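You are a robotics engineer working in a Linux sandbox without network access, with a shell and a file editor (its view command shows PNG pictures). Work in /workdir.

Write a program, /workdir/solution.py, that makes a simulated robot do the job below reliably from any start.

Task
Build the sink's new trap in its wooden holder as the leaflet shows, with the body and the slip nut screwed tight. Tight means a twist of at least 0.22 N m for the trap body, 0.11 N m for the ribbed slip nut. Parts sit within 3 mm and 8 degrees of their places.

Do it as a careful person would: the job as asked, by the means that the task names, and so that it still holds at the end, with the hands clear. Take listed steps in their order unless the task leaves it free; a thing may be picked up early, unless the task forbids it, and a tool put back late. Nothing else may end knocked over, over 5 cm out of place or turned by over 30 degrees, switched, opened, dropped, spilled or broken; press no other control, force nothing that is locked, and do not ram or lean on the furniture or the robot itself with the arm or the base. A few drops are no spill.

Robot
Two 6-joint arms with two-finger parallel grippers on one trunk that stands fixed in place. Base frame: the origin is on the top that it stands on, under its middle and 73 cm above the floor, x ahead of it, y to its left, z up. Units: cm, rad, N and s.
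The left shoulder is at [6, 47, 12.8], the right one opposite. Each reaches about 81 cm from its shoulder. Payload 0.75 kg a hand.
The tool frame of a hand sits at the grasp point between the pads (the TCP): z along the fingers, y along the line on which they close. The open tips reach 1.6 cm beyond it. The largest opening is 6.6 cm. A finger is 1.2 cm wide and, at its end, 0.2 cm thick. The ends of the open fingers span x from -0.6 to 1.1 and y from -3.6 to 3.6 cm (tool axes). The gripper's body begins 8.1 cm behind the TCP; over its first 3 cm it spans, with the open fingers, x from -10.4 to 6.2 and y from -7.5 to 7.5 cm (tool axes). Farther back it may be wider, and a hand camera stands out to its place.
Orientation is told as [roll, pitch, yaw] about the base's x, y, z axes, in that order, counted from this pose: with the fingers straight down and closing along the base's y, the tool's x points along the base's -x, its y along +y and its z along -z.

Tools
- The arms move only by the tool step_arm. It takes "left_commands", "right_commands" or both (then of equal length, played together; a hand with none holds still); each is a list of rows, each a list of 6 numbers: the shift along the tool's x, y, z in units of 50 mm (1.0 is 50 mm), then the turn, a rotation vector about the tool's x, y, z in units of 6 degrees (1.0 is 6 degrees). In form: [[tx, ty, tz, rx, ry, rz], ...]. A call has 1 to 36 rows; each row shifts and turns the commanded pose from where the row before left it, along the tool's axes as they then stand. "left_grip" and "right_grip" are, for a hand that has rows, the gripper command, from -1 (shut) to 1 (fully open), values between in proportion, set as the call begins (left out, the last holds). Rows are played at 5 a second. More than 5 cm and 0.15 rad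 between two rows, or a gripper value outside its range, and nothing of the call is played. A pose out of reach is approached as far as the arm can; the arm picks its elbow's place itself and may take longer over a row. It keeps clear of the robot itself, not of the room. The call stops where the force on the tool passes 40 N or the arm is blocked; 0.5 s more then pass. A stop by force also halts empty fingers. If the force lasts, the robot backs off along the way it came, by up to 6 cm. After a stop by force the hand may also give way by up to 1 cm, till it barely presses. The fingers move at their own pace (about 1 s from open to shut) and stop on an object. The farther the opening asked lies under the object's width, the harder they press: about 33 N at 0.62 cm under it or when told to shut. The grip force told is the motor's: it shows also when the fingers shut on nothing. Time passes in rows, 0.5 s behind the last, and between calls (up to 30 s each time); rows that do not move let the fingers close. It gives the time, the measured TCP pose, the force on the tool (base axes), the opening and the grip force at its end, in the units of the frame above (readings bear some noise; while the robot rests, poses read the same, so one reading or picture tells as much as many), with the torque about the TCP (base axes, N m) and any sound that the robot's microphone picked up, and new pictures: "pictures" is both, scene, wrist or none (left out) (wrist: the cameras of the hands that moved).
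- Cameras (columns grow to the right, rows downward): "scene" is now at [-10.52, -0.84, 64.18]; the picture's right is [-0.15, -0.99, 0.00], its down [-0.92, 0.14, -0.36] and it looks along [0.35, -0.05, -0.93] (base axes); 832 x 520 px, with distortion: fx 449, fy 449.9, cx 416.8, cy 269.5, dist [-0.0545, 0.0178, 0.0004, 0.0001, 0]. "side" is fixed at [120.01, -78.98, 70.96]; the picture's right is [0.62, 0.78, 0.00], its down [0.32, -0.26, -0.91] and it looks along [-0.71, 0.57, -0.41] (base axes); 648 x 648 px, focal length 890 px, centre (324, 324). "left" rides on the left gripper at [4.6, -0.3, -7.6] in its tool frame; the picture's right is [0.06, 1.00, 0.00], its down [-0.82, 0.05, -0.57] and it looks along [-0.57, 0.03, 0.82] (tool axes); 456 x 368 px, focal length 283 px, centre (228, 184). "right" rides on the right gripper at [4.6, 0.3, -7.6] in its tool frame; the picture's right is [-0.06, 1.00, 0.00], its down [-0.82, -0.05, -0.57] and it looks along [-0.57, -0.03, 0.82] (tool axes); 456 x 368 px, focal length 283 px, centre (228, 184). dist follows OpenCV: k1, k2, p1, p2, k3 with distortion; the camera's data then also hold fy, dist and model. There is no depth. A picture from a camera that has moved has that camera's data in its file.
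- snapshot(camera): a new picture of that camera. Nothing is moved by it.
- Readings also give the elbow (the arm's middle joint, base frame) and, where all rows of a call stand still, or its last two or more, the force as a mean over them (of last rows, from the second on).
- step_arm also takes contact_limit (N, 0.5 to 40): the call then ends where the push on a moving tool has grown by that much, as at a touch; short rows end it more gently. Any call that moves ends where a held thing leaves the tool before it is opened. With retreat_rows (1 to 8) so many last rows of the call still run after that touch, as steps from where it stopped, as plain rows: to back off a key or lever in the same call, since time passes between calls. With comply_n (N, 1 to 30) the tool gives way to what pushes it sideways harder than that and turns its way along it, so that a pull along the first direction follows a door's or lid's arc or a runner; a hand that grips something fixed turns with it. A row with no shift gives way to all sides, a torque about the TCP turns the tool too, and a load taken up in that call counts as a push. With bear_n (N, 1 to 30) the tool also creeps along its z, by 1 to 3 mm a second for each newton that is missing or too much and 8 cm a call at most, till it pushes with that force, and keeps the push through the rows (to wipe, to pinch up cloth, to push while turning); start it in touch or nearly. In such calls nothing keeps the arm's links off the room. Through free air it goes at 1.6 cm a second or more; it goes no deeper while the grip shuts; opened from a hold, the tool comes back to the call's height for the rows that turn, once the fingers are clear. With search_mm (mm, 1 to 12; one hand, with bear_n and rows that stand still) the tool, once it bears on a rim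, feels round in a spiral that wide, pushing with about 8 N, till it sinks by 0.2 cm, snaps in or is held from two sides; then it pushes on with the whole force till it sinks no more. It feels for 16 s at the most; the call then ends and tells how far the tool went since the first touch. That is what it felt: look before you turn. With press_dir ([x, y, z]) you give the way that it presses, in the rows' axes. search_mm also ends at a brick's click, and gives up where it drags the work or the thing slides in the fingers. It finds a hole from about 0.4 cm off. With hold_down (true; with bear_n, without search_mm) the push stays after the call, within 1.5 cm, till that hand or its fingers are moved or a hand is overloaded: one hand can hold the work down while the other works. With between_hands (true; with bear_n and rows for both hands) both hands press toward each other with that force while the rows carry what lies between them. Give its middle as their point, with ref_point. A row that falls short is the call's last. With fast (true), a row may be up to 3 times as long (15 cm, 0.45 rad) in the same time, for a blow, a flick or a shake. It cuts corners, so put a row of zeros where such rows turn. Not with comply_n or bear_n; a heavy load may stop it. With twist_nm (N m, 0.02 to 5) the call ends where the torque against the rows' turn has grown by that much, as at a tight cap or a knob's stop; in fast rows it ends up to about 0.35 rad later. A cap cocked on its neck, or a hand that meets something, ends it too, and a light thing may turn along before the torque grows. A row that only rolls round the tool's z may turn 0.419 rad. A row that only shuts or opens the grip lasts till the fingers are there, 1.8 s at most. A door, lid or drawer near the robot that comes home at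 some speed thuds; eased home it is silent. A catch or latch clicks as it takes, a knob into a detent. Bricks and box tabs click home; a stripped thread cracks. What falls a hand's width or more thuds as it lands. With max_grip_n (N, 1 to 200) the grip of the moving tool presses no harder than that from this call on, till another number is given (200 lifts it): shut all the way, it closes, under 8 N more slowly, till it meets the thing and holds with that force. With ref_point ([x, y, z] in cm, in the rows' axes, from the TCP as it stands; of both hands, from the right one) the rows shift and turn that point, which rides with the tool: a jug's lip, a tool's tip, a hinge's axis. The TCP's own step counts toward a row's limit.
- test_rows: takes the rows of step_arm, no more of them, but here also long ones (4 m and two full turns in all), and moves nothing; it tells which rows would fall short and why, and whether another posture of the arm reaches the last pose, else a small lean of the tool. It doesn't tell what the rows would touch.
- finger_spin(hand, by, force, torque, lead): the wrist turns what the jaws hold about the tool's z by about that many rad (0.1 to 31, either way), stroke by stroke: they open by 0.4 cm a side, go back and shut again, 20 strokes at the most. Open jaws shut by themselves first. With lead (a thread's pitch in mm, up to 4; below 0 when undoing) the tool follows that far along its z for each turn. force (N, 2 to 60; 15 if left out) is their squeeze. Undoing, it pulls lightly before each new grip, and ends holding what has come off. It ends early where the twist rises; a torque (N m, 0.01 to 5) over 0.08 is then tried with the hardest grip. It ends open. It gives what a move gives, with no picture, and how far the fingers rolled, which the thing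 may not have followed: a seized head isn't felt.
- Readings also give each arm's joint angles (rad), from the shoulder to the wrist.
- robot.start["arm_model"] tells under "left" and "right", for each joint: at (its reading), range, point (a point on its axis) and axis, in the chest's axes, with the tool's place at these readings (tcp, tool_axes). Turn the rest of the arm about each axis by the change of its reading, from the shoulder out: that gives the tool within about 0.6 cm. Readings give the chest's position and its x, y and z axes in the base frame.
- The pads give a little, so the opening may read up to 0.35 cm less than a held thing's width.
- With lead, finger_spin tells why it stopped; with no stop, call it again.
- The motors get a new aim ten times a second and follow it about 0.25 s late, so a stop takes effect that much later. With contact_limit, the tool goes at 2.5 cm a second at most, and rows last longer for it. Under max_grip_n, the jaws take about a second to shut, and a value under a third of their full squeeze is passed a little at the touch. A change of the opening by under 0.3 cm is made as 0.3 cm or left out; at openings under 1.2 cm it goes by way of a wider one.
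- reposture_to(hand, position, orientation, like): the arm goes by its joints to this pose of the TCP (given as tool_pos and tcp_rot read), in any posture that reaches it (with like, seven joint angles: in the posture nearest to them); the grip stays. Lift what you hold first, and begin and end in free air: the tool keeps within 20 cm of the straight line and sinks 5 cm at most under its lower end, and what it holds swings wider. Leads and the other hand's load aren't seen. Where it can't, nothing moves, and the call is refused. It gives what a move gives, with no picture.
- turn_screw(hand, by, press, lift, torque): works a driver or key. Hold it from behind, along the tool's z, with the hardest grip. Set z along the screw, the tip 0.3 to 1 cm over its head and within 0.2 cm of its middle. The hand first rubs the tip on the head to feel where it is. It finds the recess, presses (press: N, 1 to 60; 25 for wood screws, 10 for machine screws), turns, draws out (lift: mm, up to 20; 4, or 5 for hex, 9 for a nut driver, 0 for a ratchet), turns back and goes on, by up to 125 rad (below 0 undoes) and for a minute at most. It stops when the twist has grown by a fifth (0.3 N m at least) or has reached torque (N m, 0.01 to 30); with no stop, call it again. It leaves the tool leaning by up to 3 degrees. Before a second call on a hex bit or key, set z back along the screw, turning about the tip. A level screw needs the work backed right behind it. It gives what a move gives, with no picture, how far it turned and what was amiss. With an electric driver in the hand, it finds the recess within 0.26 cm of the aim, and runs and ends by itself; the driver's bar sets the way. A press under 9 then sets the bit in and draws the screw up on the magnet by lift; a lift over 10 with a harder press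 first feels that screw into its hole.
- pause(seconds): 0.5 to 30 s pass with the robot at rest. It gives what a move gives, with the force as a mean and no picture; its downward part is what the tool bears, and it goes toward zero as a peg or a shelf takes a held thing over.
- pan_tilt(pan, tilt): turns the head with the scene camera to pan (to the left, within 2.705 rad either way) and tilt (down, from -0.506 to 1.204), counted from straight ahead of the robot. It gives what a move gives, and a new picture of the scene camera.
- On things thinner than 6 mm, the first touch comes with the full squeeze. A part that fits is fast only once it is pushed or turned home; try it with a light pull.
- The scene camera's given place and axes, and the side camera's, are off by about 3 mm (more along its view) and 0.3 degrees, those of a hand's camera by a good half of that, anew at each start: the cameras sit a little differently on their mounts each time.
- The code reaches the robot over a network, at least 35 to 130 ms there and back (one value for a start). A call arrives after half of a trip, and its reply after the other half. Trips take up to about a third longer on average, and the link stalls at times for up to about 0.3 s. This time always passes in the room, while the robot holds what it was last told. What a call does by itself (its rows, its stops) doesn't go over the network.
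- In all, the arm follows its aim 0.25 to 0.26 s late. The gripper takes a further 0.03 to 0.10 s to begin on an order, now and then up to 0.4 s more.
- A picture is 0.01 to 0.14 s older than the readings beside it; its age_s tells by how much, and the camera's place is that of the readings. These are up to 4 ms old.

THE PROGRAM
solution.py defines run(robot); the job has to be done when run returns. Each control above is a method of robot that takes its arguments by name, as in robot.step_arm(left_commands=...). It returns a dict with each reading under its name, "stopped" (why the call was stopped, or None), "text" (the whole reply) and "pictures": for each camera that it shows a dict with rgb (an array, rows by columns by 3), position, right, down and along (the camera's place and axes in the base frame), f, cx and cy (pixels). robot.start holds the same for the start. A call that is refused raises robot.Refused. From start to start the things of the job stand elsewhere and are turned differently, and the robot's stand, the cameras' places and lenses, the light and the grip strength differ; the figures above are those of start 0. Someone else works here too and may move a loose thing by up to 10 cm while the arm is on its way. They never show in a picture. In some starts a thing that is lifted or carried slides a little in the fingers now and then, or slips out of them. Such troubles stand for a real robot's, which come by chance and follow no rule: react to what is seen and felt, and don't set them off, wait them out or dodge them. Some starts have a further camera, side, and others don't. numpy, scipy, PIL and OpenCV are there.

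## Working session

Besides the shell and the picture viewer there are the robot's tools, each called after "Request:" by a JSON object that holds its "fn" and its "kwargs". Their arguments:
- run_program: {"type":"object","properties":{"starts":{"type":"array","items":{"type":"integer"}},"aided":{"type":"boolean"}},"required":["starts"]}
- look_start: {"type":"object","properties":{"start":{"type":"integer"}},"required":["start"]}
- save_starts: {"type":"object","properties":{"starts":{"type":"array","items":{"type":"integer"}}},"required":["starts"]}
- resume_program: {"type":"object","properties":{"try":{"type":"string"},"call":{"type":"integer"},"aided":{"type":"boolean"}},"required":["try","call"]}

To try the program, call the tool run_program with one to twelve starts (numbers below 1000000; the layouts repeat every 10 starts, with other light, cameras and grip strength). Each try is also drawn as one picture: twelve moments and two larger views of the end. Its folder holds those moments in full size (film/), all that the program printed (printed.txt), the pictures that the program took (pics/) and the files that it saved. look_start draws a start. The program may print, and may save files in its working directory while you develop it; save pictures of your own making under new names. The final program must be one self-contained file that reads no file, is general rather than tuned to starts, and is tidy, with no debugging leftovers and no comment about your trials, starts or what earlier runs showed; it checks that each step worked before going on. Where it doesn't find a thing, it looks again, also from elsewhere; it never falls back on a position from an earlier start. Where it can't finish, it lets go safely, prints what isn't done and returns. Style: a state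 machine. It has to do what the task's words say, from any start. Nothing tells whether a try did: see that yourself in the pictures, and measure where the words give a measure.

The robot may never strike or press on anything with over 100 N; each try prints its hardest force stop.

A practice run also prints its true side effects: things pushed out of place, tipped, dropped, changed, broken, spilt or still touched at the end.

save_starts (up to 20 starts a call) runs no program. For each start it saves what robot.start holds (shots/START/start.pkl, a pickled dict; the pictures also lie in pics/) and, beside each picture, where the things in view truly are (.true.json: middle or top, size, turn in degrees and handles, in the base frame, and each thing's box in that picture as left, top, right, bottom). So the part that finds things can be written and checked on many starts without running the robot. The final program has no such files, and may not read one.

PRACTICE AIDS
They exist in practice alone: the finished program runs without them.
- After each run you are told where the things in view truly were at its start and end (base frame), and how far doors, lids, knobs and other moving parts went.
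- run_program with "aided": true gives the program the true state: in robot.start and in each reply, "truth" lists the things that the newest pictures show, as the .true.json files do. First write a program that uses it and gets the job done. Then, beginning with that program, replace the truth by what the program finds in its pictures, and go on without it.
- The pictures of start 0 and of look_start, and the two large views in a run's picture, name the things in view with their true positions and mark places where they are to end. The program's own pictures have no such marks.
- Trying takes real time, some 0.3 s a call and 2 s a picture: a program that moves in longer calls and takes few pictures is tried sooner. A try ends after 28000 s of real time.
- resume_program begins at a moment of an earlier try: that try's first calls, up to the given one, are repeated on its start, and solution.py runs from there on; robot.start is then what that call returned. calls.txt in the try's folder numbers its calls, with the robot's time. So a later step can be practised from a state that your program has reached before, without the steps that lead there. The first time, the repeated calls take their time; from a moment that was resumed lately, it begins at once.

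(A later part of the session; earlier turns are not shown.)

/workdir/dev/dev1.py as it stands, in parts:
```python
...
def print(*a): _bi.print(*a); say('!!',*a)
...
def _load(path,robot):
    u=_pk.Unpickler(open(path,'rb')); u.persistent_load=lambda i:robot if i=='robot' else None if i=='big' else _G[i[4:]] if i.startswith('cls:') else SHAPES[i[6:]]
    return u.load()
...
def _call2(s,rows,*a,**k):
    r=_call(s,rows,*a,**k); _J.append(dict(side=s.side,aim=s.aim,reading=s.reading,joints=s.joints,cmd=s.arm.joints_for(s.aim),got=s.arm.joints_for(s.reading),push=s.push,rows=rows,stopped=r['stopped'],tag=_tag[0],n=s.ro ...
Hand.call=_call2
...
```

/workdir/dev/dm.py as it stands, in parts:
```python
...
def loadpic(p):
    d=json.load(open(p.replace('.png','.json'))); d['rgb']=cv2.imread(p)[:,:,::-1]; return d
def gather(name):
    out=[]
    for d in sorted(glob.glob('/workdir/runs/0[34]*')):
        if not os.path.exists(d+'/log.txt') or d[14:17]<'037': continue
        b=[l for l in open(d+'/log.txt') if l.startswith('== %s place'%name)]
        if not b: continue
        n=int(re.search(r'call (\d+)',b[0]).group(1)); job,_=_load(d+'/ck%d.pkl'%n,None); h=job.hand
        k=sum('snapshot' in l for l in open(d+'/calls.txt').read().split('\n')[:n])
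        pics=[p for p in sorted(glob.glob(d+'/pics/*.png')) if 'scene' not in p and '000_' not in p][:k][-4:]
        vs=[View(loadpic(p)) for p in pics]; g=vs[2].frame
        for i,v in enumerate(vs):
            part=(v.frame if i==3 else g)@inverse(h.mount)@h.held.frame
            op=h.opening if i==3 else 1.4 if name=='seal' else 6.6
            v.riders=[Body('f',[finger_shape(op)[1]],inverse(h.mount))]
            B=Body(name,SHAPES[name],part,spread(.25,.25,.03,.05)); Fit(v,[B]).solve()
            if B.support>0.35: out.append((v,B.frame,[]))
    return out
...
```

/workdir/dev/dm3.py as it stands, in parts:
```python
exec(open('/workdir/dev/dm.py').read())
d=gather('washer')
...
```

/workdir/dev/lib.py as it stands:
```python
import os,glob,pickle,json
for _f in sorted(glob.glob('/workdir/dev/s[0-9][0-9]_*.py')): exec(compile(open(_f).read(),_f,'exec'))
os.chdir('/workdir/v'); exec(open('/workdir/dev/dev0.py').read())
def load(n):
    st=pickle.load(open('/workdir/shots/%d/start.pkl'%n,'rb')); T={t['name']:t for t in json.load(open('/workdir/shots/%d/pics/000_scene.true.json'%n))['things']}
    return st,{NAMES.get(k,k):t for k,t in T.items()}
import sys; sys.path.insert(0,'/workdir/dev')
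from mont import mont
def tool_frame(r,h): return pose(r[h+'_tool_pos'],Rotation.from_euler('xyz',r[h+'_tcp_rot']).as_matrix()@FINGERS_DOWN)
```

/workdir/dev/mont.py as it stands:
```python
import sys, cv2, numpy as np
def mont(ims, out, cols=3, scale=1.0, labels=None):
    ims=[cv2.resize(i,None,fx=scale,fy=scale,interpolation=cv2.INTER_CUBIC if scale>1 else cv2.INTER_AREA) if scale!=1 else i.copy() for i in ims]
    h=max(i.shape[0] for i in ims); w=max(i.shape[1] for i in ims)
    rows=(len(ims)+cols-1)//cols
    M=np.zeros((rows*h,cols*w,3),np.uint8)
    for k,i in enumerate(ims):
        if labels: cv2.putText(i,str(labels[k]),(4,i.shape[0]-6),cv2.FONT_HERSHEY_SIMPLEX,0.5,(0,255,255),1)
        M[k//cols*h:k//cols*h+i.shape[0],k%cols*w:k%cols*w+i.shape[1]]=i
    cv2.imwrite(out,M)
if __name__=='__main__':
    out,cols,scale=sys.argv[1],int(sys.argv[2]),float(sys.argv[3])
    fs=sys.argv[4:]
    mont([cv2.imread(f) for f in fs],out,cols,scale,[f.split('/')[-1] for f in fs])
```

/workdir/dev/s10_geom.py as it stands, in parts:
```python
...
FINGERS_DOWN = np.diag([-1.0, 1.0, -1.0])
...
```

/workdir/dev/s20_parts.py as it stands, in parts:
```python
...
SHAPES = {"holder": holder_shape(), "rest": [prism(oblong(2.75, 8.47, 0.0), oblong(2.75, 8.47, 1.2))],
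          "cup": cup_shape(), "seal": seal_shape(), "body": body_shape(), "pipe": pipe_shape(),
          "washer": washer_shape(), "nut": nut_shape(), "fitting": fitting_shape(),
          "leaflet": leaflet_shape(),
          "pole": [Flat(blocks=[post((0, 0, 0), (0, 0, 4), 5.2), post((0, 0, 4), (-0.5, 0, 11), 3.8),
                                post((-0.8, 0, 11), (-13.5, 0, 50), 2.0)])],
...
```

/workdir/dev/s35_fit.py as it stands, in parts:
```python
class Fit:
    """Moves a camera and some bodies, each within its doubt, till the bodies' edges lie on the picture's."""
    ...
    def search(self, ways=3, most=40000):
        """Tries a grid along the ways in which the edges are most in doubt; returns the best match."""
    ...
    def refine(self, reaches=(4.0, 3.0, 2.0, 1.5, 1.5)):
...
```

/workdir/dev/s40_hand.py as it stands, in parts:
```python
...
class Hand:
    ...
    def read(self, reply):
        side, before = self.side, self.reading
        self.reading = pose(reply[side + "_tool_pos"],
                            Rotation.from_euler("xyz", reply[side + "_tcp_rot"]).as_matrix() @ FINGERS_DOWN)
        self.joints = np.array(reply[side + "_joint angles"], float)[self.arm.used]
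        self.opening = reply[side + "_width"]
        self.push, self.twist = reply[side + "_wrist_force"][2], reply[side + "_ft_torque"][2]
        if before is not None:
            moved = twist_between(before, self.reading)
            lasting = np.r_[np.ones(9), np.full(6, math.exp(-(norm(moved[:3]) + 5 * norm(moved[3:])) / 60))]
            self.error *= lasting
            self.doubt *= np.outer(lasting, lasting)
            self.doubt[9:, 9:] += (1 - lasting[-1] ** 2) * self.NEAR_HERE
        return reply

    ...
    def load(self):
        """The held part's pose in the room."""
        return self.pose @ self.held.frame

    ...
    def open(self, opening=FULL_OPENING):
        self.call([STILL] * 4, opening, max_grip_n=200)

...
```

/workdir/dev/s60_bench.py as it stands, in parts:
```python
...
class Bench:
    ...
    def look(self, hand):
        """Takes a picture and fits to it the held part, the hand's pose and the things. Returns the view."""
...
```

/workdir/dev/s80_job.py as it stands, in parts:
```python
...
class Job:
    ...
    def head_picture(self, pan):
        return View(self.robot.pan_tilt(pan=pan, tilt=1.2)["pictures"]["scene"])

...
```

```bash
cd /workdir/runs; grep -v "rise\|roll " 042_start123/log.txt | sed -n 10,40p | cut -c1-200; echo; grep -v "rise\|roll \|move" 042_start120/log.txt | awk '/== seal choose/{f=1} f' | head -24 | cut -c1-200; head -3 042_start120/log.txt | cut -c1-300; grep scan 042_start120/log.txt | head -1; echo; grep -v "rise\|roll \|move" 042_start114/log.txt | head -22 | cut -c1-200; echo; grep -v "rise\|roll \|move" 042_start2/log.txt | awk '/== body choose/{f=1} f' | head -16 | cut -c1-200
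```

```text
   look 6 l rest 0.67/39 cup 0.85/228 | d 6.5mm 0.3deg 0.1s
      yaw True 32.3
   look 7 l holder 0.87/323 rest 0.89/82 body 0.94/109 cup 0.90/178 fitting 0.61/87 pipe 0.67/12 seal 0.71/160 | d 2.6mm 0.3deg 0.4s
      lower [-0.2 -0.2  0.9] mm F3.3 
   look 8 l holder 0.87/291 rest 0.88/92 body 0.98/57 cup 0.92/211 fitting 0.56/96 seal 0.79/176 | d 0.3mm 0.0deg 0.2s
      lower [ 0.5 -0.5  0.3] mm F3.1 
   look 9 l holder 0.86/153 rest 0.84/106 body 0.88/25 cup 0.94/278 fitting 0.61/38 seal 0.80/191 | d 0.5mm 0.0deg 0.2s
      shut w5.65
      STOP 36 stopped in row 6 (left hand): the held thing left the tool; the commanded pose is now the measured one
!! setback while at pick (cup): the fingers are empty
== cup recover call 36 t 76 real 114 cpu 17 left  true [14.8, 30.8] z-1.9 yaw 71.0 tilt 68
== cup choose call 37 t 77 real 116 cpu 18 left  true [14.7, 30.8] z-1.9 yaw 71.0 tilt 68
== cup find call 37 t 77 real 116 cpu 18 left  true [14.7, 30.8] z-1.9 yaw 71.0 tilt 68
      scan 10 ['cup'] -> holder [15.9  4.3 -0. ] 0.86 rest [14.5 21.  -0. ] 0.84 3.2s
      scan 11 ['cup'] -> holder [15.9  4.3 -0. ] 0.86 rest [14.5 21.  -0. ] 0.84 cup [14.2 29.7  0. ] 0.23 3.2s
== cup choose call 40 t 86 real 133 cpu 24 left  true [14.7, 30.8] z-1.9 yaw 71.0 tilt 68
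== cup pick call 41 t 86 real 135 cpu 25 left est [14.2  29.69  0.  ] 0.0deg true [14.7, 30.8] z-1.9 yaw 71.0 tilt 68
   look 12 l holder 0.92/156 rest 0.78/83 fitting 0.62/26 seal 0.67/122 cup 0.26/231 | d 1.3mm 0.1deg 0.3s
   look 13 l rest 0.89/38 body 0.75/40 seal 0.73/71 cup 0.23/223 | d 1.1mm 0.1deg 0.3s
   look 14 l holder 0.88/152 rest 0.76/80 fitting 0.64/28 seal 0.67/120 cup 0.22/230 | d 0.8mm 0.0deg 0.3s
   look 15 l holder 0.86/272 rest 0.79/76 body 0.88/152 pipe 0.56/18 seal 0.73/175 cup 0.25/181 | d 0.5mm 0.2deg 0.4s
!! setback while at pick (cup): it is not where it was seen
== cup recover call 53 t 116 real 163 cpu 27 left  true [14.7, 30.8] z-1.9 yaw 71.0 tilt 68
== cup choose call 54 t 118 real 164 cpu 27 left  true [14.7, 30.8] z-1.9 yaw 71.0 tilt 68
== cup find call 54 t 118 real 164 cpu 27 left  true [14.7, 30.8] z-1.9 yaw 71.0 tilt 68
      scan 16 ['cup'] -> holder [15.9  4.3 -0. ] 0.86 rest [14.5 21.  -0. ] 0.79 3.6s
      scan 17 ['cup'] -> holder [15.9  4.3 -0. ] 0.86 rest [14.5 21.  -0. ] 0.79 3.0s
      scan 18 ['cup'] -> holder [15.9  4.3 -0. ] 0.86 rest [14.5 21.  -0. ] 0.79 3.0s
!! setback while at find (cup): it is not found
== cup recover call 58 t 133 real 189 cpu 37 left  true [14.7, 30.8] z-1.9 yaw 71.0 tilt 68
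== cup choose call 59 t 137 real 192 cpu 37 left  true [14.7, 30.8] z-1.9 yaw 71.0 tilt 68

== seal choose call 56 t 82 real 120 cpu 18 right est [0.03 0.04 0.63] 0.1deg true [9.0, -10.0] z0.6 yaw -151.0 tilt 0
== seal pick call 57 t 82 real 121 cpu 18 right est [ -4.85 -18.59   1.2 ] 0.0deg true [-4.6, -18.8] z1.2 yaw 80.0 tilt 0
      open 1.40 w1.44
   look 13 r holder 0.11/84 rest 0.58/74 body 0.67/51 seal 0.35/244 pipe 0.60/58 | d 1.3mm 0.4deg 0.3s
!! setback while at pick (seal): it is not where it was seen
== seal recover call 60 t 90 real 128 cpu 18 right  true [-4.6, -18.8] z1.2 yaw 80.0 tilt 0
== seal choose call 61 t 92 real 130 cpu 18 right est [0.03 0.04 0.63] 0.1deg true [9.0, -10.0] z0.6 yaw -151.0 tilt 0
== seal find call 61 t 92 real 130 cpu 18 right  true [-4.6, -18.8] z1.2 yaw 80.0 tilt 0
      scan 14 ['seal'] -> holder [  8.5 -10.   -0. ] 0.11 rest [ -5. -19.  -0.] 0.80 seal [17.  14.7  0. ] 1.00 2.6s
== seal choose call 63 t 97 real 139 cpu 21 right est [0.03 0.04 0.63] 0.1deg true [9.0, -10.0] z0.6 yaw -151.0 tilt 0
!! setback while at choose (seal): no hand can get at it
== seal recover call 63 t 97 real 139 cpu 22 right  true [-4.6, -18.8] z1.2 yaw 80.0 tilt 0
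== seal choose call 64 t 102 real 142 cpu 22 right est [0.03 0.04 0.63] 0.1deg true [9.0, -10.0] z0.6 yaw -151.0 tilt 0
== seal find call 64 t 102 real 142 cpu 22 right  true [-4.6, -18.8] z1.2 yaw 80.0 tilt 0
      scan 15 ['seal'] -> holder [  8.5 -10.   -0. ] 0.11 rest [ -5. -19.  -0.] 0.80 seal [17.  14.7  0. ] 1.00 2.5s
== seal choose call 65 t 103 real 147 cpu 24 right est [0.03 0.04 0.63] 0.1deg true [9.0, -10.0] z0.6 yaw -151.0 tilt 0
!! setback while at choose (seal): no hand can get at it
== seal recover call 65 t 103 real 147 cpu 24 right  true [-4.6, -18.8] z1.2 yaw 80.0 tilt 0
== seal choose call 66 t 107 real 150 cpu 24 right est [0.03 0.04 0.63] 0.1deg true [9.0, -10.0] z0.6 yaw -151.0 tilt 0
== seal find call 66 t 107 real 150 cpu 24 right  true [-4.6, -18.8] z1.2 yaw 80.0 tilt 0
      scan 16 ['seal'] -> holder [  8.5 -10.   -0. ] 0.11 rest [ -5. -19.  -0.] 0.80 seal [17.  14.7  0. ] 0.97 2.6s
== seal choose call 68 t 109 real 156 cpu 27 right est [0.03 0.04 0.63] 0.1deg true [9.0, -10.0] z0.6 yaw -151.0 tilt 0
!! setback while at choose (seal): no hand can get at it
== seal recover call 68 t 109 real 156 cpu 27 right  true [-4.6, -18.8] z1.2 yaw 80.0 tilt 0
== cup survey call 0 t 0 real 0 cpu 1 left  
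      move l reach 21 z 26 roll -0.0 sag [0.1 0.1 1.3] [-0.  -0.7  0.1] miss [-0.7  0.8  2.5]
      move r reach 21 z 26 roll 0.0 sag [0.8 1.4 1.5] [ 0.2 -0.7 -0. ] miss [-0.9  0.7  2.7]
      scan 1 ['cup', 'seal', 'body', 'pipe', 'washer', 'nut', 'fitting'] -> holder [  8.5 -10.   -0. ] 0.52 rest [ -4.8 -18.7  -0. ] 0.75 washer [18.9  4.9  0. ] 0.82 cup [20.6 -7.6 -0. ] 0.85 body [ 20.2 -23.5  -0. ] 0.77 nut [21.2 22.6  0. ] 0.71 seal [ -4.9 -18.6   1.2] 0.74 fitting [15.6 13.6  0. ] 0.63 pipe [  5.8 -19.8   0. ] 0.48 8.8s

== cup survey call 0 t 0 real 0 cpu 0 left  
      scan 1 ['cup', 'seal', 'body', 'pipe', 'washer', 'nut', 'fitting'] -> holder [10.4  0.3 -0. ] 0.75 rest [ 9.9 25.5 -0. ] 0.67 cup [ 7.9 10.8 -0. ] 0.88 washer [ 22.  -20.7  -0. ] 0.82 body [-3.1
== cup choose call 4 t 10 real 36 cpu 12 left  true [8.4, 10.6] z0.0 yaw -116.0 tilt 0
      mount True [ 4.67 -0.1  -7.73]
   look 2 l holder 0.86/389 cup 0.31/77 washer 0.46/54 fitting 0.31/80 nut 0.28/72 pipe 0.26/39 | d 8.1mm 2.2deg 1.7s
   look 3 l holder 0.85/497 cup 0.38/34 washer 0.87/61 fitting 0.62/94 nut 0.82/77 pipe 0.14/36 | d 1.1mm 0.2deg 0.4s
   look 4 l holder 0.89/449 cup 0.25/77 fitting 0.63/92 nut 0.80/75 pipe 0.52/83 | d 0.8mm 0.1deg 0.3s
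== cup pick call 15 t 32 real 65 cpu 15 left est [ 7.55 10.65  0.  ] 0.0deg true [14.1, 17.1] z0.0 yaw -120.0 tilt 0
   look 5 l holder 0.84/299 cup 0.17/228 body 0.41/34 fitting 0.40/10 | d 1.6mm 0.1deg 0.3s
   look 6 l holder 0.85/260 rest 0.81/48 cup 0.19/197 washer 0.76/29 body 0.83/235 fitting 0.23/26 seal 0.41/32 | d 0.7mm 0.2deg 0.7s
   look 7 l holder 0.87/156 rest 0.82/33 cup 0.14/221 body 0.80/123 nut 0.00/8 seal 0.39/59 pipe 0.26/19 | d 1.0mm 0.2deg 0.3s
   look 8 l holder 0.85/381 cup 0.15/155 washer 0.83/54 body 0.85/68 fitting 0.61/82 nut 0.62/34 pipe 0.54/39 | d 0.3mm 0.1deg 0.4s
!! setback while at pick (cup): it is not where it was seen
== cup recover call 27 t 53 real 90 cpu 18 left  true [14.1, 17.1] z0.0 yaw -120.0 tilt 0
== cup choose call 28 t 55 real 91 cpu 18 left  true [14.1, 17.1] z0.0 yaw -120.0 tilt 0
== cup find call 28 t 55 real 91 cpu 18 left  true [14.1, 17.1] z0.0 yaw -120.0 tilt 0
      scan 9 ['cup'] -> holder [10.4  0.3  0. ] 0.85 rest [ 9.9 25.6 -0. ] 0.00 cup [13.5 17.5  0. ] 0.88 1.8s
== cup choose call 30 t 60 real 100 cpu 20 left  true [14.1, 17.1] z0.0 yaw -120.0 tilt 0
== cup pick call 31 t 60 real 102 cpu 20 left est [13.55 17.46  0.  ] 0.0deg true [14.1, 17.1] z0.0 yaw -120.0 tilt 0
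   look 10 l holder 0.89/324 rest 0.71/117 seal 0.34/250 cup 0.91/225 | d 0.6mm 0.2deg 0.5s
      yaw True 59.9
   look 11 l holder 0.91/310 washer 0.76/49 fitting 0.59/73 nut 0.58/12 cup 0.91/178 | d 0.7mm 0.1deg 0.2s

== body choose call 97 t 145 real 220 cpu 21 left est [ 0.02 -0.01  5.2 ] 1.3deg true [11.0, 10.0] z5.2 yaw -161.0 tilt 0
== body pick call 98 t 145 real 220 cpu 21 left est [ 3.41 30.25 -0.  ] 0.0deg true [4.4, 30.7] z0.0 yaw -10.0 tilt 0
   look 21 l holder 0.88/188 washer 0.42/107 body 0.05/231 cup 0.87/94 seal 0.69/54 | d 0.8mm 0.1deg 0.5s
!! setback while at pick (body): it is not where it was seen
== body recover call 101 t 151 real 226 cpu 22 left  true [9.6, 31.4] z0.0 yaw -3.0 tilt 0
== body choose call 102 t 153 real 228 cpu 22 left est [ 0.02 -0.    5.21] 0.6deg true [11.0, 10.0] z5.2 yaw -161.0 tilt 0
== body find call 102 t 153 real 228 cpu 22 left  true [9.6, 31.4] z0.0 yaw -3.0 tilt 0
      scan 22 ['body'] -> holder [11.3  9.8 -0. ] 0.88 rest [20.4 33.4 -0. ] 0.00 body [ 8.7 31.2  0. ] 0.85 2.2s
== body choose call 104 t 159 real 238 cpu 24 left est [ 0.02 -0.    5.21] 0.6deg true [11.0, 10.0] z5.2 yaw -161.0 tilt 0
== body pick call 105 t 159 real 241 cpu 24 left est [ 8.67 31.24  0.  ] 0.0deg true [9.6, 31.4] z0.0 yaw -3.0 tilt 0
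   look 23 l holder 0.88/262 rest 0.90/80 washer 0.89/61 pipe 0.75/12 cup 0.93/113 seal 0.73/74 body 0.84/233 | d 0.8mm 0.2deg 0.4s
      lower [ 0.4 -0.1 -0. ] mm F2.1 
   look 24 l holder 0.87/276 rest 0.84/67 washer 0.88/68 cup 0.86/86 seal 0.73/77 body 0.86/263 | d 0.2mm 0.1deg 0.2s
      lower [-0.   0.9 -0.5] mm F3.6 
   look 25 l holder 0.85/273 rest 0.73/55 washer 0.94/72 cup 0.82/28 body 0.88/334 | d 0.3mm 0.1deg 0.2s
      shut w3.98
```

View /workdir/runs/042_start123/film.png

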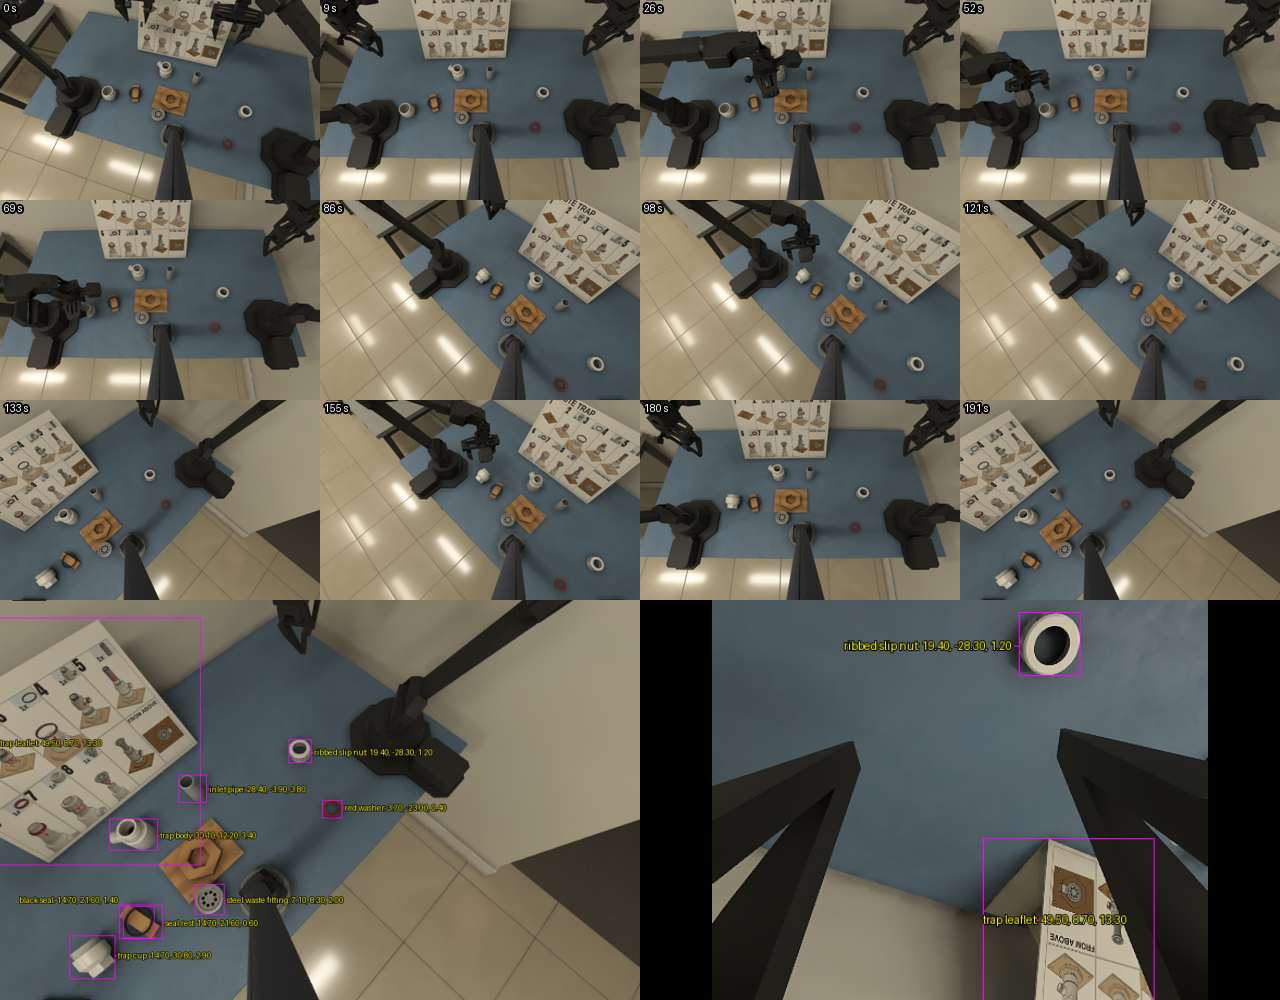

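```bash
cd /workdir/dev; python3 - <<'E'
import pickle,numpy as np
np.set_printoptions(suppress=True,precision=2,linewidth=200)
J=pickle.load(open('/workdir/runs/042_start123/joints.pkl','rb'))
for j in J:
    if 33<=j['n']<=37: print(j['n'],j['reading'][:3,3],len(j['rows']),j['stopped'],np.array(j['rows'])[:,2].round(2))
E
python3 mont.py /workdir/v/m.jpg 2 0.9 ../runs/042_start123/o01[23]* ../runs/042_start120/o013* ../runs/042_start120/o012*
```

```text
33 [10.83 31.99  5.97] 2 None [0.01 0.01]
35 [10.82 32.02  5.92] 6 None [0. 0. 0. 0. 0. 0.]
36 [10.89 32.03 12.23] 6 stopped in row 6 (left hand): the held thing left the tool; the commanded pose is now the measured one [-0.2  -0.32 -0.46 -0.32 -0.11  0.  ]
37 [10.74 31.97 13.73] 3 None [-0.21 -0.15  0.  ]
```

View /workdir/v/m.jpg

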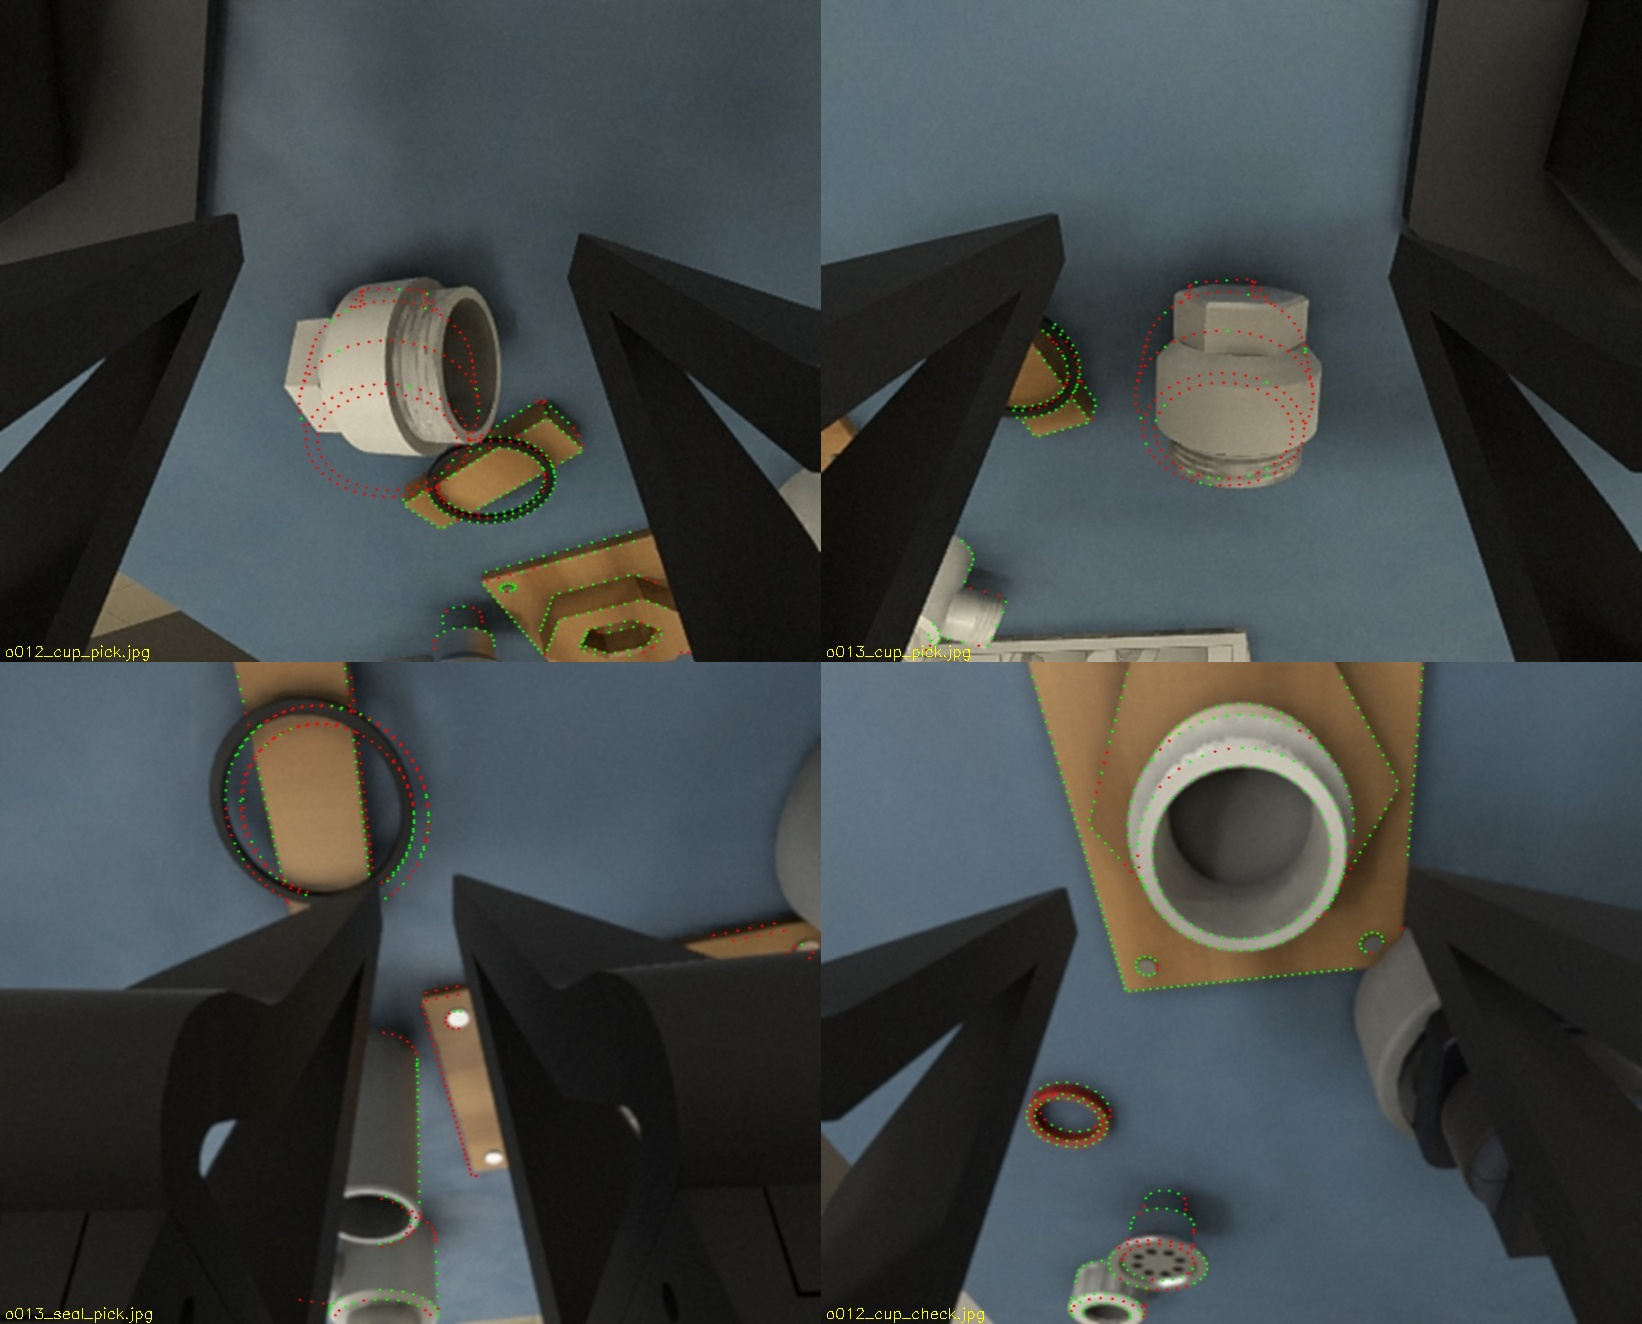

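```bash
cd /workdir/dev; cat > rp.py <<'E'
exec(open('/workdir/dev/dm.py').read())
def picture_of(d,call):
    calls=[l.split() for l in open(d+'/calls.txt')]
    k=sum(c[3] in('snapshot','pan_tilt') for c in calls[:call])
    return [p for p in sorted(glob.glob(d+'/pics/*.png')) if '000_' not in p][k-1]
class Canned:
    def __init__(s,p): s.p=p
    def snapshot(s,camera): return {'pictures':{camera:loadpic(s.p)}}
    def test_rows(s,**k): return {}
def replay(run,ck,call):
    d='/workdir/runs/'+run; job,_=_load(d+'/ck%d.pkl'%ck,None); J=pickle.load(open(d+'/joints.pkl','rb'))
    for h in job.hands:
        h.robot=Canned(picture_of(d,call))
        for j in J:
            if ck<j['n']<call and j['side']==h.side:
                jj=np.zeros(7); jj[h.arm.used]=j['joints']; s=h.side
                h.read({s+'_tool_pos':j['reading'][:3,3],s+'_tcp_rot':Rotation.from_matrix(j['reading'][:3,:3]@FINGERS_DOWN).as_euler('xyz'),s+'_joint angles':jj,s+'_width':j.get('w',h.opening),s+'_wrist_force':[0,0,0],s+'_ft_torque':[0,0,0]})
    for b in list(job.bench.things.values())+[h.held for h in job.hands if h.held]: b.pieces=SHAPES[b.name]
    return job
E
sed -i "s/push=s.push,rows=rows/push=s.push,w=s.opening,rows=rows/" dev1.py
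cat > rp1.py <<'E'
exec(open('/workdir/dev/rp.py').read())
job=replay('042_start120',57,60); h=job.hand; h.opening=1.44; b=job.bench
print(np.sqrt(np.diag(h.doubt)),{k:np.sqrt(np.diag(x.doubt))[:2] for k,x in b.things.items()})
so=Fit.solve
def solve(s):
    m=s.search(); st=s.state.copy(); s.refine(); print('fit %.2f'%m,[(x.name,round(x.support,2),x.seen) for x in s.bodies],s.state[:6],[x.frame[:2,3] for x in s.bodies if x.name=='seal'])
    return sum(body.support * body.seen for body in s.bodies) / max(1, sum(body.seen for body in s.bodies))
Fit.solve=solve
v=b.look(h)
E
python3 rp1.py
```

```text
[0.   0.   0.01 0.   0.01 0.01 0.15 0.15 0.12 0.12 0.12 0.11 0.   0.   0.  ] {'holder': array([0., 0.]), 'rest': array([0.05, 0.08]), 'washer': array([0.01, 0.01]), 'body': array([0.09, 0.03]), 'nut': array([0.02, 0.03]), 'seal': array([0.05, 0.04]), 'fitting': array([0.03, 0.05]), 'pipe': array([0.01, 0.01]), 'cup': array([0.02, 0.02])}
fit 0.42 [('holder', 0.11, 84), ('rest', 0.18, 90), ('body', 0.58, 52), ('seal', 0.73, 248), ('pipe', 0.09, 54)] [ 1.6   2.59 -0.14  1.78  0.35 -0.8 ] [array([ -4.89, -18.61])]
fit 0.64 [('rest', 0.63, 73)] [ 0.  0.  0. -0. -0.  0.] []
fit 0.73 [('pipe', 0.75, 59)] [-0. -0.  0. -0. -0. -0.] []
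fit 0.43 [('rest', 0.58, 74), ('body', 0.67, 51), ('seal', 0.35, 244), ('pipe', 0.6, 58)] [-0.8  -0.02  0.23  0.11  1.28  1.18] [array([ -4.85, -18.58])]
```

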